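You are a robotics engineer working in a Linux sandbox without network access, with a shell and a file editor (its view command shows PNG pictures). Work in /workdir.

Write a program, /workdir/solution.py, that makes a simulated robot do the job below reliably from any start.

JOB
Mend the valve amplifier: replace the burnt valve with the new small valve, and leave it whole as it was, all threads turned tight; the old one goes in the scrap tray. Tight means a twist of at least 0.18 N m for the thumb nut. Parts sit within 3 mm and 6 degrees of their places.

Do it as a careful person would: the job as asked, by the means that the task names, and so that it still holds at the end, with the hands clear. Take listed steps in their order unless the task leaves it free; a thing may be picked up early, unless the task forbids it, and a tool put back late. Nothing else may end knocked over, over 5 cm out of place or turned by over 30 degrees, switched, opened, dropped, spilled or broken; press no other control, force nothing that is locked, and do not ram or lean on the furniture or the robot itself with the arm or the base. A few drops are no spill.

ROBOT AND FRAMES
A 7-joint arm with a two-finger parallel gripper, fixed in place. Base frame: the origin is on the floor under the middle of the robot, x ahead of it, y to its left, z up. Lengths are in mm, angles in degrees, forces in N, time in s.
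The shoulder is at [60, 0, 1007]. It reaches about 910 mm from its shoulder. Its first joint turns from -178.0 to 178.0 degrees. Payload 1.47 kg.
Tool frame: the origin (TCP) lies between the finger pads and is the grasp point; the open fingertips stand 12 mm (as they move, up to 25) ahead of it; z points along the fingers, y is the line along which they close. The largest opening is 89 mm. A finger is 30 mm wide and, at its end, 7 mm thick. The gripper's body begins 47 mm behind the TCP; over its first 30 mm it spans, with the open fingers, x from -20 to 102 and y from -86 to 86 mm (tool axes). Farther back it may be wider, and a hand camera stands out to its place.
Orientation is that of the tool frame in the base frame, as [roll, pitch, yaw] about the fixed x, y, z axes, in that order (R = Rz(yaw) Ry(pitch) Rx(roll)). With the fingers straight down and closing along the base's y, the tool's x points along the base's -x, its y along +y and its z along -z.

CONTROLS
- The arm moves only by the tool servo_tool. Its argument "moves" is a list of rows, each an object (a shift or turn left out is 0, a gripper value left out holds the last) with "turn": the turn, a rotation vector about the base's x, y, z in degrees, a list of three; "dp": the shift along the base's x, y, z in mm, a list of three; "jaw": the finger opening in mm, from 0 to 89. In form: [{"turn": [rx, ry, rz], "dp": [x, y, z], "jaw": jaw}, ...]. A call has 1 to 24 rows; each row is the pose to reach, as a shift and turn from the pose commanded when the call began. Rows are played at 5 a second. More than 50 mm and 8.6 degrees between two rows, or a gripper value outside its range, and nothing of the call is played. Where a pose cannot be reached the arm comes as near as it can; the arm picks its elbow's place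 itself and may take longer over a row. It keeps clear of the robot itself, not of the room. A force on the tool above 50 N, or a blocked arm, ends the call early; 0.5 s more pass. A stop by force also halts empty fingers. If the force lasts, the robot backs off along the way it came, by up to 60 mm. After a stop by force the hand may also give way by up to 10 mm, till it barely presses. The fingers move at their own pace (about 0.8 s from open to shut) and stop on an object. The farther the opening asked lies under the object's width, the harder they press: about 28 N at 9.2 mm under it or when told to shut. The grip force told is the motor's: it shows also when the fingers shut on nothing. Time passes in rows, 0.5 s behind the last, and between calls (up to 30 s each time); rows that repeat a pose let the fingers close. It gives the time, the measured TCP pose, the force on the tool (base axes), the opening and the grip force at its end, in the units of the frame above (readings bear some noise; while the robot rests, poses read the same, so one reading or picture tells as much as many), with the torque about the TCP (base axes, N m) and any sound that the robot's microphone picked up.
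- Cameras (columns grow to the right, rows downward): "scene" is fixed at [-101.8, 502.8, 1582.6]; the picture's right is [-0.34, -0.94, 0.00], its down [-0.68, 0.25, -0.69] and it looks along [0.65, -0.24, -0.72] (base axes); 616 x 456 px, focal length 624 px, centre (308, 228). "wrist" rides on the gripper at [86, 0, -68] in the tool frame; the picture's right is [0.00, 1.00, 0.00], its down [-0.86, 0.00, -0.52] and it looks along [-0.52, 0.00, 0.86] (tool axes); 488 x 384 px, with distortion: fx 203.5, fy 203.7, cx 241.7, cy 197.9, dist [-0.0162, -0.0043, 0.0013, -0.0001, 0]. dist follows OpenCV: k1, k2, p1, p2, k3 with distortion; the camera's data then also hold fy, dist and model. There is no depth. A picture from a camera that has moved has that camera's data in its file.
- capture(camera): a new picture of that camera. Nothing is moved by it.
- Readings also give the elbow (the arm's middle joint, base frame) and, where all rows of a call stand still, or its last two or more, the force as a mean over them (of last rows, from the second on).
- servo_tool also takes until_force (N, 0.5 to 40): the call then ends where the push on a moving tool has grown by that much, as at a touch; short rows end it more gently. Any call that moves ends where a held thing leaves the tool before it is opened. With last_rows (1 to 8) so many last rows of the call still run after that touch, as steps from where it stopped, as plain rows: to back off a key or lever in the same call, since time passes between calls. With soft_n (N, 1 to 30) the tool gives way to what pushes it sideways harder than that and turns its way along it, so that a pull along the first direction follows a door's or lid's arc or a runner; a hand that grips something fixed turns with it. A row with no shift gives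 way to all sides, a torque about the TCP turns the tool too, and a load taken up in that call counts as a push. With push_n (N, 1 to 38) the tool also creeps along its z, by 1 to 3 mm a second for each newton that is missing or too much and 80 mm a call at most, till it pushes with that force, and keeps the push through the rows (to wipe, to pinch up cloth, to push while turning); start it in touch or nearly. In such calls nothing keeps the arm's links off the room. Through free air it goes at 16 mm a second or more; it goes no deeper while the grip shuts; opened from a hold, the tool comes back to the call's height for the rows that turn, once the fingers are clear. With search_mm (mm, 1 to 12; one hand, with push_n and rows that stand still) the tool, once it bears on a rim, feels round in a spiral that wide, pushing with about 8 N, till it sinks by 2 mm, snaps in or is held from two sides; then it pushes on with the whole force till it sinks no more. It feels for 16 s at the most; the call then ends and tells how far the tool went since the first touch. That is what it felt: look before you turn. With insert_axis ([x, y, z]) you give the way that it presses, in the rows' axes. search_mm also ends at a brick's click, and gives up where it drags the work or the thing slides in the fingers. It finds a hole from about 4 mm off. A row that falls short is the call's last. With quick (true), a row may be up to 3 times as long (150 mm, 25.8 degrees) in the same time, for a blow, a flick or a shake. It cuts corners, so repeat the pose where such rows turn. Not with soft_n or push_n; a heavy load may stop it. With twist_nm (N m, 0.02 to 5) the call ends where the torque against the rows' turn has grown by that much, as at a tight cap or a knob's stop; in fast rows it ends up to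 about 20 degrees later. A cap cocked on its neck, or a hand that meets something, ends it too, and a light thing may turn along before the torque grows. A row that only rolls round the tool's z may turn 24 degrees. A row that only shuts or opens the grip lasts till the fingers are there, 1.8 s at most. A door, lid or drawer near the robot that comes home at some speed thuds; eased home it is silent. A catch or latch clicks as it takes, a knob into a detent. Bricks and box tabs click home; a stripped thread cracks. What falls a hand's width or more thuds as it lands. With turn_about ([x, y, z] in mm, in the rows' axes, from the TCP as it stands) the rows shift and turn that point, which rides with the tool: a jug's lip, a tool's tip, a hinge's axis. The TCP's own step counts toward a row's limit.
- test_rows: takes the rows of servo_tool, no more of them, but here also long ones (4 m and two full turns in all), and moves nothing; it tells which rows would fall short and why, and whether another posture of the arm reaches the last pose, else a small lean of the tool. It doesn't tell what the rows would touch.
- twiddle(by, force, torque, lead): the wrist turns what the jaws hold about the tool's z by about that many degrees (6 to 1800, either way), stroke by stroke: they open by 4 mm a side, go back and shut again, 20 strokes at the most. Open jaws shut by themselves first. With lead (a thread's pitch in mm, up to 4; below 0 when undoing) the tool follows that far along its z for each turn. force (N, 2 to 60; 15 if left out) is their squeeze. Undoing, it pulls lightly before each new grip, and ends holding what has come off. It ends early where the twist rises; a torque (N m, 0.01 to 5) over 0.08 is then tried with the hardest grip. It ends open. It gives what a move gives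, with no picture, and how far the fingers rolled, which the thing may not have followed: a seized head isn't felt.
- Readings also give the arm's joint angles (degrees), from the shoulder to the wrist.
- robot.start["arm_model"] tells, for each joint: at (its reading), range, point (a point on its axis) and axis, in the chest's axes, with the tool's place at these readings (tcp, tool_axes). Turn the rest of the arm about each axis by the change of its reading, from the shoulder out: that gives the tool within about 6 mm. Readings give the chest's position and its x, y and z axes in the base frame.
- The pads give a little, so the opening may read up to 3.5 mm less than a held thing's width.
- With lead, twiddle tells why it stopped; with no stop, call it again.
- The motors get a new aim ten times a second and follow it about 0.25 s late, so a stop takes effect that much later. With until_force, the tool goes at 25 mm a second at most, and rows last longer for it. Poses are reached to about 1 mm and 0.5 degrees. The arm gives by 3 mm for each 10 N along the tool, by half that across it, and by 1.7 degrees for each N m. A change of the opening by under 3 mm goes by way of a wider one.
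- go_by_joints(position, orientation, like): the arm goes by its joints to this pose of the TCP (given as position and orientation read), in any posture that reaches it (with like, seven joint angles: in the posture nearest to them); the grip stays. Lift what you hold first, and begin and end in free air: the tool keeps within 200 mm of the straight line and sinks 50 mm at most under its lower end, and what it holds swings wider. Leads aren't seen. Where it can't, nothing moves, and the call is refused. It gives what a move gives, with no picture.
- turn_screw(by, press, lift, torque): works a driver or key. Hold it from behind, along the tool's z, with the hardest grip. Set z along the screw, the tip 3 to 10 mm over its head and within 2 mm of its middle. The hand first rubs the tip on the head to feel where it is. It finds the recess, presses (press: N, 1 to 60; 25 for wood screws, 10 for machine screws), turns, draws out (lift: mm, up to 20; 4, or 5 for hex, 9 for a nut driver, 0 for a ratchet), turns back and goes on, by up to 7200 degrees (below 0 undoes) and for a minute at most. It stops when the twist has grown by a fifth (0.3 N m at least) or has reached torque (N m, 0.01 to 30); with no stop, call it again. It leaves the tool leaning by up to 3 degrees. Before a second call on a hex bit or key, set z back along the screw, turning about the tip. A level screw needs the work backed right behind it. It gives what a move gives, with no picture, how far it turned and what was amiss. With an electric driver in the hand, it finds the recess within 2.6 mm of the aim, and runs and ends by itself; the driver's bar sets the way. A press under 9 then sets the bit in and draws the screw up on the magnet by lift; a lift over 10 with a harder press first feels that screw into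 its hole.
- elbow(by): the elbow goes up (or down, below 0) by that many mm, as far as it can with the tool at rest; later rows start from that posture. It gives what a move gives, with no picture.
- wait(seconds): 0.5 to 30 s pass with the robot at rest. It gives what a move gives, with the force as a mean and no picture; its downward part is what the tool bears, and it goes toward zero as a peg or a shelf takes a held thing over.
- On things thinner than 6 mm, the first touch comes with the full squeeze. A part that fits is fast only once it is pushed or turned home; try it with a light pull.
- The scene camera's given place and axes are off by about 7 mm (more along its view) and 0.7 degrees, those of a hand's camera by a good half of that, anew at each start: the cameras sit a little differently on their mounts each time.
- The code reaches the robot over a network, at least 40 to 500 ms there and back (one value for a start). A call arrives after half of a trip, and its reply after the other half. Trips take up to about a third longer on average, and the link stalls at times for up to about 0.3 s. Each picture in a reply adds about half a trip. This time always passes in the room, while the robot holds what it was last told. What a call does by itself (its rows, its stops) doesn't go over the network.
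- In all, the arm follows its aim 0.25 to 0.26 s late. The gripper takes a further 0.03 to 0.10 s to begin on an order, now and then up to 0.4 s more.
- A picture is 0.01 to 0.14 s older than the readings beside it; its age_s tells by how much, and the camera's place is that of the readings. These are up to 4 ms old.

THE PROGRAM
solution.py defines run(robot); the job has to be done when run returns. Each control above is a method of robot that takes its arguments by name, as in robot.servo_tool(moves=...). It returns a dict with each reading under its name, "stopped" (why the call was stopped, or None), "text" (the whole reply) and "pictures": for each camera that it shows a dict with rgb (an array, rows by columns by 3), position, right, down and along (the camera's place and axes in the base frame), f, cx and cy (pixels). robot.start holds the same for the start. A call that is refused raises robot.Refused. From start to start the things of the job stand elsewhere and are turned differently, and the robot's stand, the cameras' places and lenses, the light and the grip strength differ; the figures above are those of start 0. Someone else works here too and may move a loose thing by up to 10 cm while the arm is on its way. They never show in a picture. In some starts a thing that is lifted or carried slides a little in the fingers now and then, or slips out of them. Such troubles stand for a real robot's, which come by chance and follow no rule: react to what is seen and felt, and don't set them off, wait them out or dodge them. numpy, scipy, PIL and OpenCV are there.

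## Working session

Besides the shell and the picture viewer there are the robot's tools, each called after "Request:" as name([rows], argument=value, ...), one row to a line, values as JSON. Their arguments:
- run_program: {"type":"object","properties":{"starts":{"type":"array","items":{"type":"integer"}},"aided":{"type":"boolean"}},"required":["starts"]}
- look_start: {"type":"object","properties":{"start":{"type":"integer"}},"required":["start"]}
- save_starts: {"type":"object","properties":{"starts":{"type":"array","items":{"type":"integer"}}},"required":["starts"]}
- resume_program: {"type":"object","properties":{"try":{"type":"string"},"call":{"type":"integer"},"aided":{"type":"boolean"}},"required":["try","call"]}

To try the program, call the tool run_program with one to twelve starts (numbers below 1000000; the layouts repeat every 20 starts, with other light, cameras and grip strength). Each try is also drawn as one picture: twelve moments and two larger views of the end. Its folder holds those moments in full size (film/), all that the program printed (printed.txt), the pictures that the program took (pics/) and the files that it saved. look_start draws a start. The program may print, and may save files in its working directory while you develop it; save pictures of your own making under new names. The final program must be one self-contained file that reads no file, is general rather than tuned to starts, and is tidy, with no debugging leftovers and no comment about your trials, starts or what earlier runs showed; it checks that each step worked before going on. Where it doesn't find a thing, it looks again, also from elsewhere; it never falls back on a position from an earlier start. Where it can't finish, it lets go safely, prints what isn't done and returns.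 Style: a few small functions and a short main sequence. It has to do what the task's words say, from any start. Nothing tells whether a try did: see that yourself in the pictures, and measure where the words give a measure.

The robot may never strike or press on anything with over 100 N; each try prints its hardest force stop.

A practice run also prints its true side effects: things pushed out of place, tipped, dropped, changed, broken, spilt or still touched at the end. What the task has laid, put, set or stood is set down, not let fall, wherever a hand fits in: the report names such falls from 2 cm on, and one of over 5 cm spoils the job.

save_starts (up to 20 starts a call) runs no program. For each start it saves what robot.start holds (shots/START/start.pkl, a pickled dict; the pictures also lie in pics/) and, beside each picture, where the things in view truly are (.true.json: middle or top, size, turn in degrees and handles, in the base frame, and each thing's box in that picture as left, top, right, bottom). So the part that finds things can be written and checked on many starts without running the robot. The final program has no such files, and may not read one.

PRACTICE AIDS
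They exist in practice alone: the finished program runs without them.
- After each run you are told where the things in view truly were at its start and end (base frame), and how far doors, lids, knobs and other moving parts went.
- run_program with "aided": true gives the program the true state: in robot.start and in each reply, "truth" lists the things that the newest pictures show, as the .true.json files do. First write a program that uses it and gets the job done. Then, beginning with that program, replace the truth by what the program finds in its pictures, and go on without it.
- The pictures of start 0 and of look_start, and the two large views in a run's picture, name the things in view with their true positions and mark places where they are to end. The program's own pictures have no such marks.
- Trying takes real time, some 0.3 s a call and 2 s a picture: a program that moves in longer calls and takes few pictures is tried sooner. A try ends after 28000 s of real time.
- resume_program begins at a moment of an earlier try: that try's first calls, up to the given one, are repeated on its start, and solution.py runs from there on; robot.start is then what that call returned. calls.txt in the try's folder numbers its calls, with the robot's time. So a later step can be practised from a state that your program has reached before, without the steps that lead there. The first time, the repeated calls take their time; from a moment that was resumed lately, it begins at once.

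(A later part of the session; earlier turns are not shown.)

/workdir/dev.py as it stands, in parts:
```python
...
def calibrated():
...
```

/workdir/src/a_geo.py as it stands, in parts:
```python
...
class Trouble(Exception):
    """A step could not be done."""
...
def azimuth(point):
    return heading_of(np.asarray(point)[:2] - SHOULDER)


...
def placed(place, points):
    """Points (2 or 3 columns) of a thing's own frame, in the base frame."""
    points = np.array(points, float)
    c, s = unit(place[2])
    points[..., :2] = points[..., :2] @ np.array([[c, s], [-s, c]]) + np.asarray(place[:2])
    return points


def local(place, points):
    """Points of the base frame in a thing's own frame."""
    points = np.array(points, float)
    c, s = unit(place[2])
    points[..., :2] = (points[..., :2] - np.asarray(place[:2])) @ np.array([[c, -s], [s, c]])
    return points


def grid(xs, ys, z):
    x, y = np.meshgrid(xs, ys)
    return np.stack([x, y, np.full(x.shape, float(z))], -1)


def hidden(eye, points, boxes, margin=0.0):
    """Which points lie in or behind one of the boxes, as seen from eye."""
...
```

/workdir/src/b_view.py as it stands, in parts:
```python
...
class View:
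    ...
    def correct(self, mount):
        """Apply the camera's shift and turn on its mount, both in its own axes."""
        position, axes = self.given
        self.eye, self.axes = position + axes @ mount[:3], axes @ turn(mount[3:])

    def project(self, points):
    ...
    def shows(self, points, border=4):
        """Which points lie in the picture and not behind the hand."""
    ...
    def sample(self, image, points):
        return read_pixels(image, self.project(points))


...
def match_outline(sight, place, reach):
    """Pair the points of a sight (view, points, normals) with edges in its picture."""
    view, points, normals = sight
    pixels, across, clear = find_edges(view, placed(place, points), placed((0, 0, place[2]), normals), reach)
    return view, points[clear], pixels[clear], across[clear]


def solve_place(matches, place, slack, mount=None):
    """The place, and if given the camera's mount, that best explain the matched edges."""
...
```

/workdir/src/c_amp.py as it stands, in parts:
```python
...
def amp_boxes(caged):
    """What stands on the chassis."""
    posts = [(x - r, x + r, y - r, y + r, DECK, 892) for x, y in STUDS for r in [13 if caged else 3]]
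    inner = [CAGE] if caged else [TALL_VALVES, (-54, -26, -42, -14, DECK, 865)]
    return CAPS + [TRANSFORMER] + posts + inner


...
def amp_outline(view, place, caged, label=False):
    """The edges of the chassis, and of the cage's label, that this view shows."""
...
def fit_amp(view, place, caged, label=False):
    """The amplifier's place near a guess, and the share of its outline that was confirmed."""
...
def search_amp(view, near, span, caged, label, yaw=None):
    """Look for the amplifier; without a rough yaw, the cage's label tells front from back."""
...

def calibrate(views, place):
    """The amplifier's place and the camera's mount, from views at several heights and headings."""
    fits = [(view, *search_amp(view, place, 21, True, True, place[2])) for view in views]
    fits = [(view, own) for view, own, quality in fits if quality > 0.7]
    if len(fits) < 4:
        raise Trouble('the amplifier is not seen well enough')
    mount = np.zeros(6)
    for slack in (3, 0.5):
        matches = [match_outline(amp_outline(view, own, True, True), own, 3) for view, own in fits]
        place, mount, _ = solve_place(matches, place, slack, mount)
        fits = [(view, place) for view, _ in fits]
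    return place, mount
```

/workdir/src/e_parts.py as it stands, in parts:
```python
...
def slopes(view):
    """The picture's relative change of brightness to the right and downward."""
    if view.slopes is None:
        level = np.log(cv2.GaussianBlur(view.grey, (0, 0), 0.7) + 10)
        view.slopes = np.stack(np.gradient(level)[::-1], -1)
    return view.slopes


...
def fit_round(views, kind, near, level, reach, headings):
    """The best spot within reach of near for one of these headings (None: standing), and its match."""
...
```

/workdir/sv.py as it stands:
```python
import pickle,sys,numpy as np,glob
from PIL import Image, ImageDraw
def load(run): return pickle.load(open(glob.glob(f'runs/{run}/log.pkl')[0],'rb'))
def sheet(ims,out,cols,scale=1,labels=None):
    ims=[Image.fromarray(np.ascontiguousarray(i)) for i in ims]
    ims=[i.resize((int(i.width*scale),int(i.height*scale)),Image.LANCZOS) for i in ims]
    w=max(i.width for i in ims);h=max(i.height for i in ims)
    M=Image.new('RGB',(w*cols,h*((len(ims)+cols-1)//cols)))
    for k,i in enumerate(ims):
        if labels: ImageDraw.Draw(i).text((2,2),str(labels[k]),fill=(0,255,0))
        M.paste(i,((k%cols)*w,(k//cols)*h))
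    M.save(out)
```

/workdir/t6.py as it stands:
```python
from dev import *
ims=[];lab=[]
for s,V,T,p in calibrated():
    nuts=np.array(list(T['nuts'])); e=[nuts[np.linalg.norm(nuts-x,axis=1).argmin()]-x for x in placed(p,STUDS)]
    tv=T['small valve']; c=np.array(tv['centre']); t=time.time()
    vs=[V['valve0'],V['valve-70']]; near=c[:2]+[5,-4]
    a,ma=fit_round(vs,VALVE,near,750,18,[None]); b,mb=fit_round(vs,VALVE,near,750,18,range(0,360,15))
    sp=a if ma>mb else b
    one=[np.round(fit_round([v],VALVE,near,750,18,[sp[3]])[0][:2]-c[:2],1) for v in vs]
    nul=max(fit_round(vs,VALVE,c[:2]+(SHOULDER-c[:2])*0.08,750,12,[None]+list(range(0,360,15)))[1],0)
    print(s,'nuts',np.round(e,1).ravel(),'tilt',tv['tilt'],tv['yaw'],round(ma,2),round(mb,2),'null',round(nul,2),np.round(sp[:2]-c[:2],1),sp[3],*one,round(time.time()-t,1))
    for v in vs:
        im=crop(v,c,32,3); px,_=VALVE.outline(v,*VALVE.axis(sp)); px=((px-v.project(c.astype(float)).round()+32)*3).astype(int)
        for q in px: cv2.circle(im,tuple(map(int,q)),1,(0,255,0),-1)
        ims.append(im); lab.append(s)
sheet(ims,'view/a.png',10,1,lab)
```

```bash
cd /workdir; cat survey1.py; cat lib0.py; cat shots/4/*wrist*.true.json 2>/dev/null | head -0; ls shots/4 shots/4/pics; python3 -c "
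import json,glob
for f in glob.glob('shots/4/pics/*scene*.true.json'):
    d=json.load(open(f)); print(json.dumps(d)[:2500])
"
```

```text
import numpy as np, json, math, time
from scipy.spatial.transform import Rotation as Rot

def rot_of(r): return Rot.from_euler('xyz', r['orientation'], degrees=True).as_matrix()
def Rz(a): return Rot.from_euler('z', a, degrees=True).as_matrix()
def wrap(a): return (a+180)%360-180
def down(yaw, tilt=0.0):
    """tool pointing down, tool x along heading yaw; tilt about tool y"""
    c,s=math.cos(math.radians(yaw)),math.sin(math.radians(yaw))
    R=np.array([[c,s,0],[s,-c,0],[0,0,-1.0]])
    return R@Rot.from_euler('y',tilt,degrees=True).as_matrix()
CAM_P=np.array([86,0,-68.])
CAM_R=np.array([[0,1,0],[-0.8556,0,-0.5177],[-0.5177,0,0.8556]]).T
def cam_to(cam_pos,along,right):
    along=np.array(along,float);along/=np.linalg.norm(along)
    right=np.array(right,float);right-=along*(right@along);right/=np.linalg.norm(right)
    C=np.array([right,np.cross(along,right),along]).T
    R=Rot.from_matrix(C@CAM_R.T).as_matrix()
    return np.array(cam_pos)-R@CAM_P,R
class Fail(Exception): pass
def brief(r):
    t=r['text'].split('\n')
    keep=[l for l in t if not l.startswith(('chest','elbow','joints allow','stops so far'))]
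    return ' | '.join(keep)
class Arm:
    def __init__(s, robot):
        s.robot=robot; s.r=robot.start; s.verbose=True
        if 'position' not in s.r: s.r=robot.wait(seconds=0.5)
        s.sync()
    def sync(s): s.cp=s.p; s.cR=s.R
    @property
    def p(s): return np.array(s.r['position'],float)
    @property
    def R(s): return rot_of(s.r)
    @property
    def yaw(s): R=s.R; return math.degrees(math.atan2(R[1,0],R[0,0]))
    def call(s,name,**kw):
        r=getattr(s.robot,name)(**kw)
        if 'position' in r: s.r=r
        if s.verbose: print(name,{k:v for k,v in kw.items() if k!='moves'},'->',brief(r))
        if name in('twiddle','go_by_joints') : s.sync()
        return r
    def move(s,p=None,R=None,jaw=None,step=40,ang=8,hold=1,**kw):
        p=s.cp if p is None else np.array(p,float); R=s.cR if R is None else R
        if s.verbose: print('  move to',p.round(1),'jaw',jaw)
        while True:
            dp=p-s.cp; rv=Rot.from_matrix(R@s.cR.T).as_rotvec(degrees=True)
            n=max(1,int(math.ceil(max(np.linalg.norm(dp)/step,np.linalg.norm(rv)/ang))))
            fr=([i/n for i in range(1,n+1)]+[1]*hold)
            last=len(fr)<=24
            fr=fr[:24]
            rows=[]
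            for f in fr:
                row={'dp':(dp*f).tolist(),'turn':(rv*f).tolist()}
                if jaw is not None: row['jaw']=jaw
                rows.append(row)
            r=s.call('servo_tool',moves=rows,**kw)
            if r['stopped'] or 'out of reach' in r['text'] or 'now the measured' in r['text']:
                s.sync()
                if not kw: raise Fail('move')
                return r
            s.cp=s.cp+dp*fr[-1]; s.cR=Rot.from_rotvec(rv*fr[-1],degrees=True).as_matrix()@s.cR
            if 'push_n' in kw or 'soft_n' in kw: s.sync()
            if last or fr[-1]==1: return r
    def rel(s,dp,**kw): return s.move(s.cp+np.array(dp,float),**kw)
    def jaw(s,w,n=1): return s.call('servo_tool',moves=[{'jaw':w}]*n)
    def joints_to(s,p,R,j7=None):
        az=math.degrees(math.atan2(p[1],p[0]-60))
        yaw=math.degrees(math.atan2(R[1,0],R[0,0]))
        like=[az,10,0,80,0,80,wrap(az-yaw) if j7 is None else j7]
        r=s.call('go_by_joints',position=list(map(float,p)),orientation=Rot.from_matrix(R).as_euler('xyz',degrees=True).tolist(),like=like)
        s.cp=np.array(p,float); s.cR=R
        return r
    def cap(s,cam='wrist'):
        r=s.robot.capture(camera=cam); s.truth=r.get('truth'); return r['pictures'][cam]
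def find(truth,name): return [t for t in truth if t['name']==name]
def show(a,*names):
    a.cap(); print([(t['name'],t.get('centre'),t.get('yaw'),t.get('tilt')) for t in a.truth if any(n in t['name'] for n in names)])
def roll_rows(a0,a1,z0,z1,jaw):
    n=max(1,int(math.ceil(abs(a1-a0)/23.9)))
    return [{'turn':[0,0,a0+(a1-a0)*i/n],'dp':[0,0,z0+(z1-z0)*i/n],'jaw':jaw} for i in range(1,n+1)]
def az_of(p): return math.degrees(math.atan2(p[1],p[0]-60))
def set_down(a,xy,z_expect,jaw,force=4):
    a.move([xy[0],xy[1],z_expect+6])
    r=a.move([xy[0],xy[1],z_expect-8],step=2,until_force=force)
    a.jaw(jaw)
    return r
def turn_to(a,p,yaw,jaw=None):
    """move, rolling through the side that keeps joint 7 in range"""
    cur=az_of(a.cp)+wrap(a.yaw-az_of(a.cp)); tgt=az_of(p)+wrap(yaw-az_of(p))
    if abs(tgt-cur)>150:
        a.move((a.cp+np.array(p))/2,down((cur+tgt)/2),jaw=jaw,hold=0)
    a.move(p,down(tgt),jaw=jaw)
def undo_nut(a,xy):
    y0=az_of(xy)-119
    turn_to(a,[xy[0],xy[1],950],y0,jaw=40)
    a.move([xy[0],xy[1],903],step=15)
    for k in range(9):
        a.call('servo_tool',moves=[{'jaw':16}]+roll_rows(0,238,0,238/360,16)+[{'jaw':32,'turn':[0,0,238],'dp':[0,0,238/360]}]+roll_rows(238,0,238/360,238/360,32))
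    a.call('servo_tool',moves=[{'jaw':16}]+roll_rows(0,119,0,0.3,16))
    r=a.call('servo_tool',moves=[{'dp':[0,0,2]}]*3)
    a.sync()
    a.rel([0,0,30],step=10)
def settle(a,p,R=None,tol=0.35,tries=4):
    p=np.array(p,float); R=a.cR if R is None else R
    for k in range(tries):
        e=p-a.p; rv=Rot.from_matrix(R@a.R.T).as_rotvec(degrees=True)
        if np.linalg.norm(e[:2])<tol and abs(e[2])<1 and np.linalg.norm(rv)<0.4: break
        a.call('servo_tool',moves=[{'dp':e.tolist(),'turn':rv.tolist()}])
    a.cp=p; a.cR=R
import pickle
def polar(az,r,z): return np.array([60+r*math.cos(math.radians(az)),r*math.sin(math.radians(az)),z])
def reach(z): return 76+math.sqrt(649**2-(z+269-1007)**2)-12
def clamp(p):
    r=math.hypot(p[0]-60,p[1]); return polar(az_of(p),min(r,reach(p[2])),p[2])
def run(robot):
    a=Arm(robot); a.verbose=False
    log=[]; T={}
    def shot(tag):
        p=a.cap(); log.append((tag,p,a.truth,a.r['position'],a.r['orientation']))
        for t in a.truth: T[t['name']]=t
    for t in robot.start['truth']: T[t['name']]=t
    A=np.array(T['valve amplifier']['centre']); az=az_of(A); ay=T['valve amplifier']['yaw']
    C=A+Rz(ay)@[0,-28,0]
    try:
        a.joints_to(polar(az,480,1140),down(az,20)); shot('over')
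        a.move(clamp([C[0],C[1],1060]),down(az)); shot('high')
        for d in (-80,0,80):
            a.move(clamp([C[0],C[1],970]),down(az+d)); shot('hover%d'%d)
        for d in (20,40):
            a.move(polar(az+d,540,1010),down(az+d,15)); shot('left%d'%d)
        V=np.array(T['small valve']['centre']); v=az_of(V)
        a.move(clamp([V[0],V[1],1010]),down(v))
        a.move(clamp([V[0],V[1],920]),down(v)); shot('valve0')
        a.move(clamp([V[0],V[1],920]),down(v-70)); shot('valve-70')
        a.move(clamp([V[0],V[1],1010]),down(v))
        a.move(polar(az-25,540,1010),down(az-25,15)); shot('right')
    except Fail: print('fail',a.r['text'])
    pickle.dump(log,open('log.pkl','wb'))
import numpy as np, json, math, time
from scipy.spatial.transform import Rotation as Rot

def rot_of(r): return Rot.from_euler('xyz', r['orientation'], degrees=True).as_matrix()
def Rz(a): return Rot.from_euler('z', a, degrees=True).as_matrix()
def wrap(a): return (a+180)%360-180
def down(yaw, tilt=0.0):
    """tool pointing down, tool x along heading yaw; tilt about tool y"""
    c,s=math.cos(math.radians(yaw)),math.sin(math.radians(yaw))
    R=np.array([[c,s,0],[s,-c,0],[0,0,-1.0]])
    return R@Rot.from_euler('y',tilt,degrees=True).as_matrix()
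CAM_P=np.array([86,0,-68.])
CAM_R=np.array([[0,1,0],[-0.8556,0,-0.5177],[-0.5177,0,0.8556]]).T
def cam_to(cam_pos,along,right):
    along=np.array(along,float);along/=np.linalg.norm(along)
    right=np.array(right,float);right-=along*(right@along);right/=np.linalg.norm(right)
    C=np.array([right,np.cross(along,right),along]).T
    R=Rot.from_matrix(C@CAM_R.T).as_matrix()
    return np.array(cam_pos)-R@CAM_P,R
class Fail(Exception): pass
def brief(r):
    t=r['text'].split('\n')
    keep=[l for l in t if not l.startswith(('chest','elbow','joints allow','stops so far'))]
    return ' | '.join(keep)
class Arm:
    def __init__(s, robot):
        s.robot=robot; s.r=robot.start; s.verbose=True
        if 'position' not in s.r: s.r=robot.wait(seconds=0.5)
        s.sync()
    def sync(s): s.cp=s.p; s.cR=s.R
    @property
    def p(s): return np.array(s.r['position'],float)
    @property
    def R(s): return rot_of(s.r)
    @property
    def yaw(s): R=s.R; return math.degrees(math.atan2(R[1,0],R[0,0]))
    def call(s,name,**kw):
        r=getattr(s.robot,name)(**kw)
        if 'position' in r: s.r=r
        if s.verbose: print(name,{k:v for k,v in kw.items() if k!='moves'},'->',brief(r))
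        if name in('twiddle','go_by_joints') : s.sync()
        return r
    def move(s,p=None,R=None,jaw=None,step=40,ang=8,hold=1,**kw):
        p=s.cp if p is None else np.array(p,float); R=s.cR if R is None else R
        if s.verbose: print('  move to',p.round(1),'jaw',jaw)
        while True:
            dp=p-s.cp; rv=Rot.from_matrix(R@s.cR.T).as_rotvec(degrees=True)
            n=max(1,int(math.ceil(max(np.linalg.norm(dp)/step,np.linalg.norm(rv)/ang))))
            fr=([i/n for i in range(1,n+1)]+[1]*hold)
            last=len(fr)<=24
            fr=fr[:24]
            rows=[]
            for f in fr:
                row={'dp':(dp*f).tolist(),'turn':(rv*f).tolist()}
                if jaw is not None: row['jaw']=jaw
                rows.append(row)
            r=s.call('servo_tool',moves=rows,**kw)
            if r['stopped'] or 'out of reach' in r['text'] or 'now the measured' in r['text']:
                s.sync()
                if not kw: raise Fail('move')
                return r
            s.cp=s.cp+dp*fr[-1]; s.cR=Rot.from_rotvec(rv*fr[-1],degrees=True).as_matrix()@s.cR
            if 'push_n' in kw or 'soft_n' in kw: s.sync()
            if last or fr[-1]==1: return r
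    def rel(s,dp,**kw): return s.move(s.cp+np.array(dp,float),**kw)
    def jaw(s,w,n=1): return s.call('servo_tool',moves=[{'jaw':w}]*n)
    def joints_to(s,p,R,j7=None):
        az=math.degrees(math.atan2(p[1],p[0]-60))
        yaw=math.degrees(math.atan2(R[1,0],R[0,0]))
        like=[az,10,0,80,0,80,wrap(az-yaw) if j7 is None else j7]
        r=s.call('go_by_joints',position=list(map(float,p)),orientation=Rot.from_matrix(R).as_euler('xyz',degrees=True).tolist(),like=like)
        s.cp=np.array(p,float); s.cR=R
        return r
    def cap(s,cam='wrist'):
        r=s.robot.capture(camera=cam); s.truth=r.get('truth'); return r['pictures'][cam]
def find(truth,name): return [t for t in truth if t['name']==name]
def show(a,*names):
    a.cap(); print([(t['name'],t.get('centre'),t.get('yaw'),t.get('tilt')) for t in a.truth if any(n in t['name'] for n in names)])
def roll_rows(a0,a1,z0,z1,jaw):
    n=max(1,int(math.ceil(abs(a1-a0)/23.9)))
    return [{'turn':[0,0,a0+(a1-a0)*i/n],'dp':[0,0,z0+(z1-z0)*i/n],'jaw':jaw} for i in range(1,n+1)]
def az_of(p): return math.degrees(math.atan2(p[1],p[0]-60))
def set_down(a,xy,z_expect,jaw,force=4):
    a.move([xy[0],xy[1],z_expect+6])
    r=a.move([xy[0],xy[1],z_expect-8],step=2,until_force=force)
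    a.jaw(jaw)
    return r
def turn_to(a,p,yaw,jaw=None):
    """move, rolling through the side that keeps joint 7 in range"""
    cur=az_of(a.cp)+wrap(a.yaw-az_of(a.cp)); tgt=az_of(p)+wrap(yaw-az_of(p))
    if abs(tgt-cur)>150:
        a.move((a.cp+np.array(p))/2,down((cur+tgt)/2),jaw=jaw,hold=0)
    a.move(p,down(tgt),jaw=jaw)
def undo_nut(a,xy):
    y0=az_of(xy)-119
    turn_to(a,[xy[0],xy[1],950],y0,jaw=40)
    a.move([xy[0],xy[1],903],step=15)
    for k in range(9):
        a.call('servo_tool',moves=[{'jaw':16}]+roll_rows(0,238,0,238/360,16)+[{'jaw':32,'turn':[0,0,238],'dp':[0,0,238/360]}]+roll_rows(238,0,238/360,238/360,32))
    a.call('servo_tool',moves=[{'jaw':16}]+roll_rows(0,119,0,0.3,16))
    r=a.call('servo_tool',moves=[{'dp':[0,0,2]}]*3)
    a.sync()
    a.rel([0,0,30],step=10)
def settle(a,p,R=None,tol=0.35,tries=4):
    p=np.array(p,float); R=a.cR if R is None else R
    for k in range(tries):
        e=p-a.p; rv=Rot.from_matrix(R@a.R.T).as_rotvec(degrees=True)
        if np.linalg.norm(e[:2])<tol and abs(e[2])<1 and np.linalg.norm(rv)<0.4: break
        a.call('servo_tool',moves=[{'dp':e.tolist(),'turn':rv.tolist()}])
    a.cp=p; a.cR=R
shots/4:
pics
start.pkl

shots/4/pics:
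000_scene.json
000_scene.png
000_scene.true.json
000_wrist.json
000_wrist.png
000_wrist.true.json
{"time_s": 0.0, "things": [{"name": "valve amplifier", "centre": [380.0, 437.0, 819.0], "size": [220.0, 140.0, 138.0], "yaw": -45.0, "tilt": 0, "foot_top_z": [750.0, 888.0], "box": [272, 222, 404, 349]}, {"name": "valve cage", "centre": [360.0, 417.0, 838.0], "size": [180.0, 50.0, 76.0], "yaw": -45.0, "tilt": 0, "foot_top_z": [800.0, 876.0], "box": [284, 212, 364, 319]}, {"name": "small valve", "centre": [280.0, 611.0, 760.0], "size": [21.0, 21.0, 54.0], "yaw": 112.0, "tilt": 90, "foot_top_z": [746.0, 775.0], "box": [314, 215, 323, 223]}, {"name": "shield can", "centre": [332.0, 445.0, 833.0], "size": [28.0, 28.0, 65.0], "yaw": -45.0, "tilt": 0, "foot_top_z": [800.0, 865.0]}, {"name": "thumb nut", "centre": [306.0, 470.0, 884.0], "size": [26.0, 26.0, 16.0], "yaw": -45.0, "tilt": 0, "foot_top_z": [876.0, 892.0], "box": [293, 209, 308, 223]}, {"name": "thumb nut", "centre": [415.0, 363.0, 884.0], "size": [26.0, 26.0, 16.0], "yaw": -45.0, "tilt": 0, "foot_top_z": [876.0, 892.0], "box": [338, 262, 355, 279]}, {"name": "scrap", "top": [565.0, 275.0, 754.0], "size": [114.0, 94.0], "yaw": -65.0}]}
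```

View /workdir/start0/pics/000_scene.png

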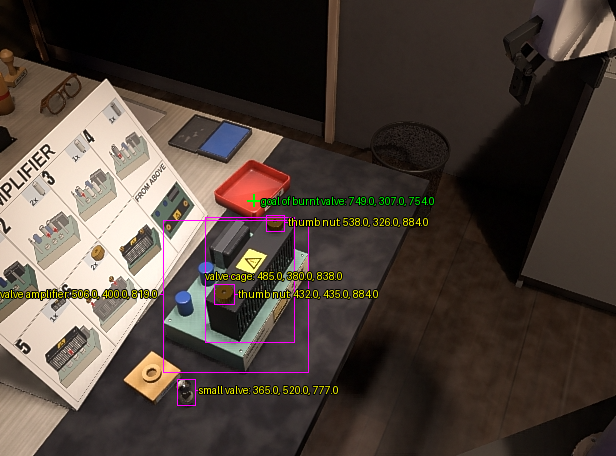

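```bash
cd /workdir; python3 - <<'E'
import re
s=open('src/c_amp.py').read()
i=s.index('def calibrate')
s=s[:i]+'''def calibrate(views, place):
    """The amplifier's place and the camera's mount, from views at several heights and headings."""
    mount = np.zeros(6)
    for least in (0.35, 0.6):
        fits = [(view, *search_amp(view, place, 21, True, True, place[2])) for view in views]
        fits = [(view, own) for view, own, quality in fits if quality > least]
        if len(fits) < 3:
            raise Trouble('the amplifier is not seen well enough')
        for slack in (3, 0.5):
            matches = [match_outline(amp_outline(view, own, True, True), own, 3) for view, own in fits]
            place, mount, _ = solve_place(matches, place, slack, mount)
            fits = [(view, place) for view, _ in fits]
        for view in views:
            view.correct(mount)
    return place, mount
'''
open('src/c_amp.py','w').write(s)
E
rm cal.pkl; cat > t7.py <<'E'
from dev import *
t=time.time()
for s,V,T,p in calibrated():
    nuts=np.array(list(T['nuts'])); e=[nuts[np.linalg.norm(nuts-x,axis=1).argmin()]-x for x in placed(p,STUDS)]
    vs=[V[k] for k in ('over','high','hover-80','hover0','hover80')]
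    m=pickle.load(open('cal.pkl','rb'))[s][1]
    print(s,np.round(e,1).ravel(),np.round(m,1),[round(fit_amp(v,p,True,True)[1],2) for v in vs],round(time.time()-t,1)); t=time.time()
E
python3 t7.py
```

```text
0 [-1.5 -0.1 -0.8  0.5] [ 0.6 -1.7  1.8  0.2  0.1 -0.2] [np.float64(0.96), np.float64(1.0), np.float64(1.0), np.float64(1.0), np.float64(1.0)] 3.3
1 [ 1.3 -0.7  1.2 -0.4] [ 0.3  0.4 -1.3  0.1  0.4 -0.2] [np.float64(0.99), np.float64(1.0), np.float64(1.0), np.float64(1.0), np.float64(1.0)] 3.6
2 [-0.1 -0.3 -0.3  0.3] [-3.1  2.4  4.7 -0.   0.  -0.1] [np.float64(1.0), np.float64(1.0), np.float64(1.0), np.float64(1.0), np.float64(1.0)] 3.9
3 [-0.7  0.2 -0.6  0. ] [-1.5 -1.9 -1.3  0.1  0.2  0.1] [np.float64(0.97), np.float64(1.0), np.float64(1.0), np.float64(0.99), np.float64(1.0)] 3.3
4 [ 0.9 -0.5  1.3 -1.1] [-2.3 -1.9 -3.2 -0.5  0.  -0. ] [np.float64(1.0), np.float64(1.0), np.float64(0.96), np.float64(1.0), np.float64(1.0)] 3.2
5 [-1.1 -0.5 -0.6 -0.8] [ 3.6  3.3  3.  -0.3  0.3  0. ] [np.float64(0.92), np.float64(1.0), np.float64(1.0), np.float64(1.0), np.float64(1.0)] 3.3
6 [-0.6  0.3 -0.9  0.4] [-1.9  0.8  3.7  0.  -0.1 -0. ] [np.float64(1.0), np.float64(1.0), np.float64(1.0), np.float64(1.0), np.float64(1.0)] 3.4
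7 [-0.1  0.4  0.3  0.4] [ 3.8 -1.2  3.9  0.1 -0.3 -0.2] [np.float64(0.99), np.float64(1.0), np.float64(0.9), np.float64(0.99), np.float64(1.0)] 3.3
8 [ 0.4  0.7 -0.1  0.8] [ 1.8  0.9  0.5 -0.2 -0.1 -0.4] [np.float64(0.96), np.float64(1.0), np.float64(0.97), np.float64(1.0), np.float64(1.0)] 3.4
9 [ 0.4 -0.3 -0.  -0.3] [ 1.  -0.5  2.8 -0.1  0.1  0.1] [np.float64(1.0), np.float64(1.0), np.float64(1.0), np.float64(0.96), np.float64(1.0)] 3.4
10 [-0.6  0.4  0.5  0.7] [ 0.3  2.  -7.1 -0.2  0.1  0.6] [np.float64(0.9), np.float64(1.0), np.float64(1.0), np.float64(1.0), np.float64(1.0)] 3.6
11 [-0.3  0.1 -1.1  0.2] [ 1.3  4.3 -2.1 -0.2  0.2 -0.1] [np.float64(1.0), np.float64(1.0), np.float64(1.0), np.float64(1.0), np.float64(0.92)] 3.0
12 [-0.   0.4 -0.6 -0.6] [ 2.2  0.2 -3.1 -0.3  0.1 -0.5] [np.float64(1.0), np.float64(1.0), np.float64(0.87), np.float64(1.0), np.float64(1.0)] 3.8
13 [-0.  -0.5  1.3 -0.3] [ 1.3 -3.  -2.8 -0.2  0.2 -0. ] [np.float64(1.0), np.float64(0.98), np.float64(0.93), np.float64(0.97), np.float64(0.95)] 3.7
14 [-0.9 -0.9 -0.9  0.6] [-0.8 -0.7 -4.7 -0.6 -0.1  0.5] [np.float64(1.0), np.float64(1.0), np.float64(0.93), np.float64(1.0), np.float64(1.0)] 4.0
15 [-0.2 -0.5 -0.3 -1.4] [-2.2  1.1 -3.6  0.4  0.1 -0.5] [np.float64(0.98), np.float64(1.0), np.float64(1.0), np.float64(1.0), np.float64(1.0)] 3.9
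16 [-0.4 -1.1 -0.5 -0.4] [ 1.7  0.6 -8.  -0.1  0.5  0.1] [np.float64(1.0), np.float64(1.0), np.float64(1.0), np.float64(0.96), np.float64(1.0)] 3.9
17 [0.6 0.8 0.5 0.3] [ 0.2 -0.1  0.2  0.  -0.2 -0.1] [np.float64(1.0), np.float64(1.0), np.float64(1.0), np.float64(1.0), np.float64(1.0)] 3.8
18 [ 0.2 -0.2 -0.3  0.1] [-2.3  5.8  0.4  0.   0.2 -0.3] [np.float64(1.0), np.float64(1.0), np.float64(1.0), np.float64(1.0), np.float64(1.0)] 3.8
19 [ 0.5  0.3  0.5 -0.3] [ 0.4  4.8 -3.2 -0.1  0.2 -0.1] [np.float64(1.0), np.float64(1.0), np.float64(0.97), np.float64(1.0), np.float64(1.0)] 3.8
24 [ 0.2 -0.3 -0.7 -0.3] [-1.   1.8 -4.2 -0.1  0.6 -0.6] [np.float64(1.0), np.float64(1.0), np.float64(1.0), np.float64(1.0), np.float64(1.0)] 3.7
26 [0.6 0.1 0.5 0.2] [ 2.5 -3.5  2.7 -0.2 -0.2  0. ] [np.float64(1.0), np.float64(1.0), np.float64(0.94), np.float64(0.92), np.float64(1.0)] 3.9
```

```bash
cd /workdir; python3 t6.py | cut -c1-170; cat > t8.py <<'E'
from dev import *
import sys
ims=[];lab=[]
want=[int(a) for a in sys.argv[1:]]
for s,V,T,p in calibrated():
    if s not in want: continue
    for k in ('over','left20','left40'):
        v=V[k]; im=np.clip(255*(v.rgb/255)**0.7,0,255).astype(np.uint8).copy()
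        uv=v.project(np.array(T['small valve']['centre'],float)); cv2.circle(im,tuple(map(int,uv)),16,(0,255,0),1)
        ims.append(im); lab.append(f'{s} {k}')
sheet(ims,'view/a.png',3,1,lab)
E
python3 t8.py 4 6 9
```

```text
0 nuts [-1.5 -0.1 -0.8  0.5] tilt 0 -57.0 0.68 0.36 null 0.16 [0.5 0. ] None [ 0.2 -0.8] [0.5 0.2] 0.2
1 nuts [ 1.3 -0.7  1.2 -0.4] tilt 0 48.0 0.62 0.33 null 0.18 [-1.2  0.8] None [-1.2  0.8] [-1.2  0.8] 0.2
2 nuts [-0.1 -0.3 -0.3  0.3] tilt 0 94.0 0.69 0.33 null 0.22 [1.  0.2] None [ 1.  -0.5] [0.2 0.5] 0.2
3 nuts [-0.7  0.2 -0.6  0. ] tilt 0 -61.0 0.62 0.33 null 0.15 [ 1.2 -0.8] None [ 1.  -0.8] [ 2.2 -0.5] 0.2
4 nuts [ 0.9 -0.5  1.3 -1.1] tilt 90 112.0 0.22 0.63 null 0.19 [-0.2  1. ] 203.0 [0.  0.5] [-0.5  1. ] 0.2
5 nuts [-1.1 -0.5 -0.6 -0.8] tilt 0 122.0 0.6 0.29 null 0.12 [2. 1.] None [1.5 1.5] [0.5 1.8] 0.2
6 nuts [-0.6  0.3 -0.9  0.4] tilt 90 -138.0 0.27 0.63 null 0.41 [ 0.5 -0.2] 311.0 [ 0.5 -0.5] [0.8 0. ] 0.2
7 nuts [-0.1  0.4  0.3  0.4] tilt 0 180.0 0.65 0.32 null 0.15 [ 0.  -0.2] None [-0.5 -1.2] [ 0.  -0.2] 0.2
8 nuts [ 0.4  0.7 -0.1  0.8] tilt 0 -54.0 0.52 0.31 null 0.09 [ 0.5 -0.5] None [-0.2 -1.2] [ 0.8 -0.5] 0.2
9 nuts [ 0.4 -0.3 -0.  -0.3] tilt 90 -57.0 0.26 0.6 null 0.18 [-1.  -0.8] 213.0 [-1.  -1.2] [-0.2 -0.5] 0.2
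10 nuts [-0.6  0.4  0.5  0.7] tilt 0 -83.0 0.58 0.33 null 0.31 [-0.5 -1.2] None [-1.2 -0.8] [-0.2 -0.8] 0.2
11 nuts [-0.3  0.1 -1.1  0.2] tilt 0 -86.0 0.55 0.31 null 0.22 [ 0. -1.] None [ 0.5 -0.8] [-0.8 -1. ] 0.2
12 nuts [-0.   0.4 -0.6 -0.6] tilt 0 61.0 0.44 0.29 null 0.17 [0.2 0.2] None [ 0.  -0.2] [-1.   0.8] 0.2
13 nuts [-0.  -0.5  1.3 -0.3] tilt 0 -123.0 0.56 0.28 null 0.35 [-0.5  1.2] None [-0.5  0.8] [-1.2  2.5] 0.2
14 nuts [-0.9 -0.9 -0.9  0.6] tilt 0 -7.0 0.63 0.31 null 0.18 [0.5 0. ] None [ 0. -1.] [2.2 0. ] 0.2
15 nuts [-0.2 -0.5 -0.3 -1.4] tilt 0 176.0 0.72 0.38 null 0.23 [0.  0.5] None [0.  0.2] [-0.2  0.8] 0.2
16 nuts [-0.4 -1.1 -0.5 -0.4] tilt 0 75.0 0.64 0.29 null 0.11 [0.  0.5] None [0.2 0.2] [-0.2  0.8] 0.2
17 nuts [0.6 0.8 0.5 0.3] tilt 0 32.0 0.66 0.31 null 0.25 [-1.2 -0.8] None [-1.8 -1. ] [-1.  -0.2] 0.2
18 nuts [ 0.2 -0.2 -0.3  0.1] tilt 0 -89.0 0.5 0.35 null 0.22 [-0.5  0. ] None [-0.5 -0.2] [-0.5  0.2] 0.2
19 nuts [ 0.5  0.3  0.5 -0.3] tilt 0 -166.0 0.65 0.33 null 0.1 [-0.5 -0.2] None [ 0.  -0.5] [-1.  -0.2] 0.2
24 nuts [ 0.2 -0.3 -0.7 -0.3] tilt 90 112.0 0.24 0.65 null 0.21 [0.5 1.5] 202.0 [0.8 0.8] [0.5 1.5] 0.2
26 nuts [0.6 0.1 0.5 0.2] tilt 90 -138.0 0.32 0.64 null 0.41 [-1.8  0.5] 313.0 [-1.8  0.2] [-1.   0.5] 0.2
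```

View /workdir/view/a.png

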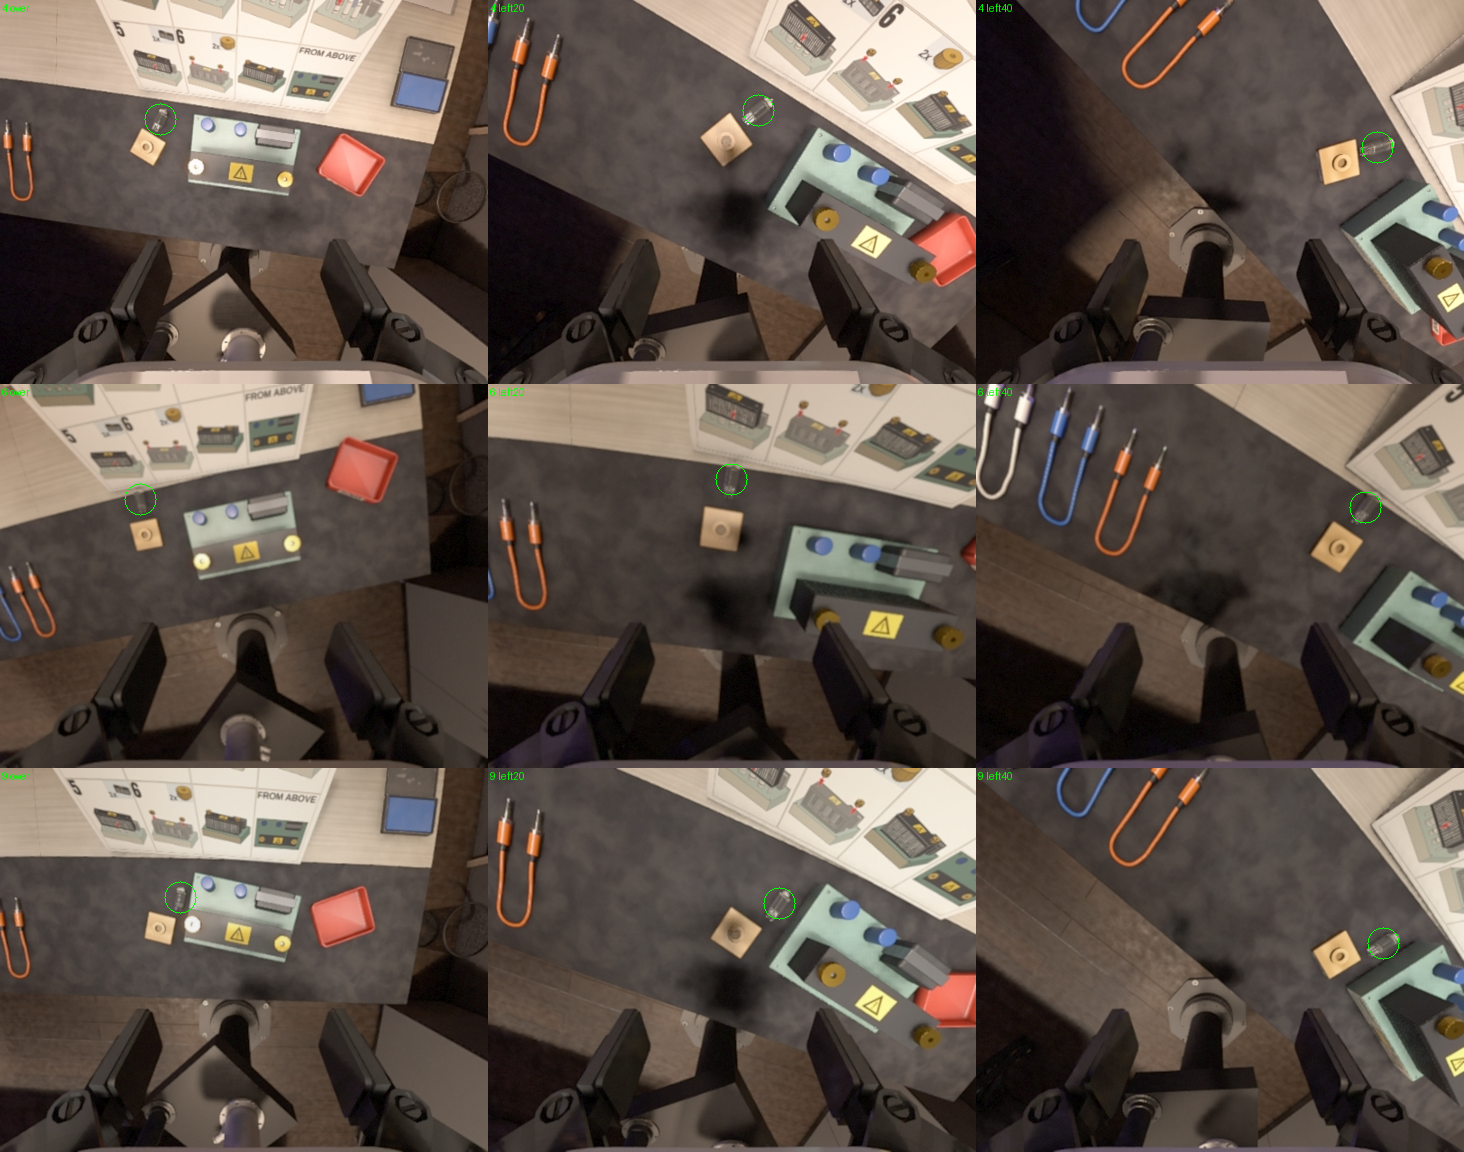

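```bash
cd /workdir; cat > src/d_mat.py <<'E'


# ---------------------------------------------------------------- the mat and what lies on it

CELL = 2.5
MAT_GRID = grid(np.arange(-700, 560, CELL), np.arange(-315, -4, CELL), TABLE)


def find_mat(views, amp):
    """A frame on the mat's back edge behind the amplifier: x to the right, y toward the leaflet."""
    facing = azimuth(amp) - 90
    best = (-1.0, None)
    levels = [np.log(view.grey + 8) for view in views]
    for yaw in facing + np.arange(-42, 42.1, 1.0):
        plane = placed((amp[0], amp[1], yaw), grid(np.arange(-450, 301, 10), np.arange(40, 340, 2), TABLE))
        rise = np.zeros(len(plane) - 4)
        for view, level in zip(views, levels):
            shown = view.shows(plane) & ~hidden(local(amp, view.eye), local(amp, plane), [CHASSIS] + amp_boxes(True), 4)
            bright = view.sample(level, plane)
            rise += (np.clip(bright[4:] - bright[:-4], 0, 1) * shown[4:] * shown[:-4]).sum(1)
        if rise.max() > best[0]:
            best = (rise.max(), np.array([*placed((amp[0], amp[1], yaw), (0, 44 + 2 * rise.argmax())), yaw]))
    return best[1]


def disc(size):
    return cv2.getStructuringElement(cv2.MORPH_ELLIPSE, (int(size / CELL) | 1,) * 2)


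def in_sight(view, points, solids, margin=3):
    """Which points the view shows, with none of the solids (place, boxes) in the way."""
    shown = view.shows(points)
    for place, boxes in solids:
        shown &= ~hidden(local(place, view.eye), local(place, points), boxes, margin)
    return shown


def bright_cells(view, plane, shown):
    """The cells of the mat that something much brighter than the mat covers in this view."""
    level = view.sample(view.rgb.max(2), plane) + 8
    ground = cv2.morphologyEx(np.where(shown, level, 300).astype(np.float32), cv2.MORPH_OPEN, np.ones((61, 61)))
    usual = np.median(level[shown]) if shown.any() else 0
    return shown & (level > 1.6 * np.maximum(ground, usual))


def find_clutter(views, mat, solids):
    """The cells of the mat that look covered in every view of them, and those that were seen at all."""
    plane = placed(mat, MAT_GRID)
    covered, seen = np.ones(plane.shape[:2], bool), np.zeros(plane.shape[:2], bool)
    for view in views:
        shown = in_sight(view, plane, solids)
        bright = cv2.morphologyEx(bright_cells(view, plane, shown).astype(np.uint8), cv2.MORPH_CLOSE, disc(8))
        covered &= ~shown | ndimage.binary_fill_holes(bright)
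        seen |= shown
    labels, _ = ndimage.label(covered & seen, np.ones((3, 3)))
    return (labels > 0) & (np.bincount(labels.ravel())[labels] * CELL ** 2 > 1100), seen


def likely_spots(views, mat, solids, clutter, count=12):
    """Where on the mat something small stands out in all views, most likely first."""
    plane = placed(mat, MAT_GRID + (0, 0, 12))
    free = ~cv2.dilate(clutter.astype(np.uint8), disc(12)).astype(bool)
    total, weights = np.zeros(clutter.shape), np.zeros(clutter.shape)
    for view in views:
        shown = (in_sight(view, plane, solids, 6) & free).astype(float)
        busy = view.sample(np.linalg.norm(slopes(view), axis=-1), plane)
        weight = ndimage.gaussian_filter(shown, 3)
        local_busy = ndimage.gaussian_filter(np.minimum(busy, 0.12) * shown, 3) / np.maximum(weight, 0.6)
        total += weight * np.log(local_busy + 0.005)
        weights += weight
    score, spots = np.where(weights > 0.5, total / np.maximum(weights, 0.5), -9), []
    for _ in range(count):
        spots.append(plane[np.unravel_index(score.argmax(), score.shape)][:2])
        score[np.linalg.norm(plane[..., :2] - spots[-1], axis=-1) < 25] = -9
    return spots


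def find_tray(view, mat):
    """The red tray's place, or None."""
    plane = placed(mat, grid(np.arange(-700, 700, CELL), np.arange(-380, 120, CELL), TABLE + 24))
    red, green, blue = np.moveaxis(view.sample(view.rgb, plane), -1, 0)
    mask = view.shows(plane) & (red > 1.5 * green + 15) & (green - blue < 0.22 * (red - blue))
    mask = cv2.morphologyEx(mask.astype(np.uint8), cv2.MORPH_CLOSE, disc(15))
    labels, count = ndimage.label(cv2.morphologyEx(ndimage.binary_fill_holes(mask).astype(np.uint8), cv2.MORPH_OPEN, disc(20)))
    for label in range(1, count + 1):
        middle, size, yaw = cv2.minAreaRect(plane[labels == label][:, :2].astype(np.float32))
        if 108 < max(size) < 145 and 88 < min(size) < 125:
            return np.array([*middle, yaw if size[0] > size[1] else yaw + 90])
    return None
E
cat > t8.py <<'E'
from dev import *
import sys
ims=[];lab=[]
for s,V,T,p in calibrated():
    t=time.time()
    vs=[V[k] for k in ('over','left20','left40','right','high')]
    mat=find_mat(vs,p); solids=[(p,[CHASSIS]+amp_boxes(True))]
    cl,seen=find_clutter(vs,mat,solids)
    sp=likely_spots(vs,mat,solids,cl)
    c=np.array(T['small valve']['centre'])
    d=[np.linalg.norm(x-c[:2]) for x in sp]
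    fits=[]
    for x in sp:
        use=[v for v in vs[1:] if in_sight(v,at(x,770)[None],solids)[0]] or vs[:1]
        fits.append(fit_round(use,VALVE,x,750,18,[None]+list(range(0,360,20))))
    fits.sort(key=lambda f:-f[1])
    tr=[find_tray(v,mat) for v in (V['over'],V['right'])]
    print(s,'rank',int(np.argmin(d)),round(min(d)),[(round(f[1],2),round(np.linalg.norm(f[0][:2]-c[:2]))) for f in fits[:4]],'tray',[None if x is None else (np.round(x[:2]-T['scrap']['top'][:2]).tolist(),round((x[2]-T['scrap']['yaw']+90)%180-90)) for x in tr],round(time.time()-t,1))
    im=np.clip(255*(V['over'].sample(V['over'].rgb,placed(mat,MAT_GRID))/255)**0.7,0,255).astype(np.uint8)
    im[cl]=im[cl]//2+np.array([0,0,127],np.uint8); im[~seen]//=3
    for k,x in enumerate(sp[:5]):
        q=(local(mat,x)-MAT_GRID[0,0,:2])/CELL; cv2.circle(im,tuple(map(int,q)),7 if k==0 else 3,(0,255,0),1)
    ims.append(im[::-1].copy()); lab.append(s)
sheet(ims,'view/a.png',3,1,lab)
E
python3 t8.py 2>&1 | sed 's/np.float[0-9]*//g'
```

```text
0 rank 4 3 [((0.46), 725), ((0.34), 709), ((0.33), 1), ((0.33), 375)] tray [([-2.0, -2.0], 0), ([-3.0, -5.0], -2)] 8.5
1 rank 1 17 [((0.34), 534), ((0.34), 534), ((0.3), 589), ((0.29), 8)] tray [([-0.0, 1.0], 1), ([-1.0, 1.0], 0)] 8.4
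2 rank 8 1 [((0.45), 1), ((0.4), 364), ((0.39), 307), ((0.39), 306)] tray [([1.0, 0.0], 1), ([0.0, -0.0], 0)] 8.5
3 rank 4 2 [((0.48), 691), ((0.35), 364), ((0.35), 364), ((0.34), 1)] tray [([2.0, 1.0], 0), ([1.0, -0.0], 0)] 8.5
4 rank 7 35 [((0.37), 365), ((0.37), 365), ((0.35), 319), ((0.35), 319)] tray [([-0.0, 2.0], 0), ([-1.0, 0.0], 0)] 8.9
5 rank 3 3 [((0.43), 1), ((0.37), 271), ((0.33), 270), ((0.32), 434)] tray [([1.0, 1.0], 0), ([0.0, 0.0], 0)] 8.4
6 rank 10 323 [((0.39), 425), ((0.36), 471), ((0.36), 328), ((0.36), 328)] tray [([1.0, -0.0], 0), ([1.0, 1.0], 0)] 8.7
7 rank 1 1 [((0.5), 1), ((0.48), 686), ((0.36), 413), ((0.32), 367)] tray [([0.0, 0.0], -1), ([0.0, -0.0], 0)] 8.5
8 rank 6 2 [((0.39), 519), ((0.38), 360), ((0.38), 360), ((0.37), 1)] tray [([0.0, -0.0], 0), ([-0.0, -2.0], 2)] 8.8
9 rank 9 15 [((0.47), 2), ((0.47), 2), ((0.34), 428), ((0.34), 428)] tray [([-1.0, -0.0], 0), ([-1.0, -0.0], 0)] 8.8
10 rank 3 3 [((0.49), 2), ((0.44), 460), ((0.37), 361), ((0.35), 555)] tray [([-3.0, 1.0], 0), ([-1.0, -0.0], 0)] 8.7
11 rank 8 15 [((0.47), 588), ((0.47), 588), ((0.41), 487), ((0.41), 488)] tray [([-3.0, 1.0], -1), ([-1.0, 1.0], -1)] 8.6
12 rank 1 1 [((0.47), 755), ((0.34), 244), ((0.32), 4), ((0.31), 201)] tray [([1.0, 2.0], 1), ([-0.0, 1.0], 0)] 8.4
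13 rank 5 0 [((0.47), 791), ((0.46), 806), ((0.42), 2), ((0.38), 591)] tray [([-2.0, 0.0], 0), ([-1.0, 1.0], 0)] 9.0
14 rank 3 1 [((0.46), 673), ((0.45), 697), ((0.41), 0), ((0.36), 399)] tray [([-1.0, -1.0], 0), ([-6.0, -2.0], -1)] 8.9
15 rank 3 3 [((0.43), 0), ((0.37), 302), ((0.37), 302), ((0.34), 348)] tray [([-1.0, 1.0], 0), ([-1.0, 1.0], 0)] 8.8
16 rank 5 2 [((0.41), 1), ((0.41), 246), ((0.41), 246), ((0.39), 291)] tray [([0.0, 2.0], 0), ([0.0, 1.0], 0)] 8.9
17 rank 8 1 [((0.43), 0), ((0.36), 269), ((0.36), 269), ((0.34), 565)] tray [([-1.0, 1.0], 0), ([-1.0, -0.0], 0)] 8.7
18 rank 0 6 [((0.35), 496), ((0.35), 496), ((0.31), 546), ((0.31), 389)] tray [([-0.0, 0.0], 0), ([-1.0, 1.0], 0)] 9.3
19 rank 4 2 [((0.39), 0), ((0.36), 295), ((0.36), 295), ((0.34), 342)] tray [([-2.0, 1.0], 0), ([-1.0, -0.0], 1)] 9.4
24 rank 6 21 [((0.44), 1), ((0.34), 291), ((0.32), 315), ((0.31), 319)] tray [([1.0, 1.0], 0), ([-1.0, -1.0], 0)] 9.5
26 rank 3 330 [((0.36), 424), ((0.36), 470), ((0.36), 470), ((0.35), 328)] tray [([-1.0, 1.0], -1), ([-1.0, 1.0], 0)] 9.1
```

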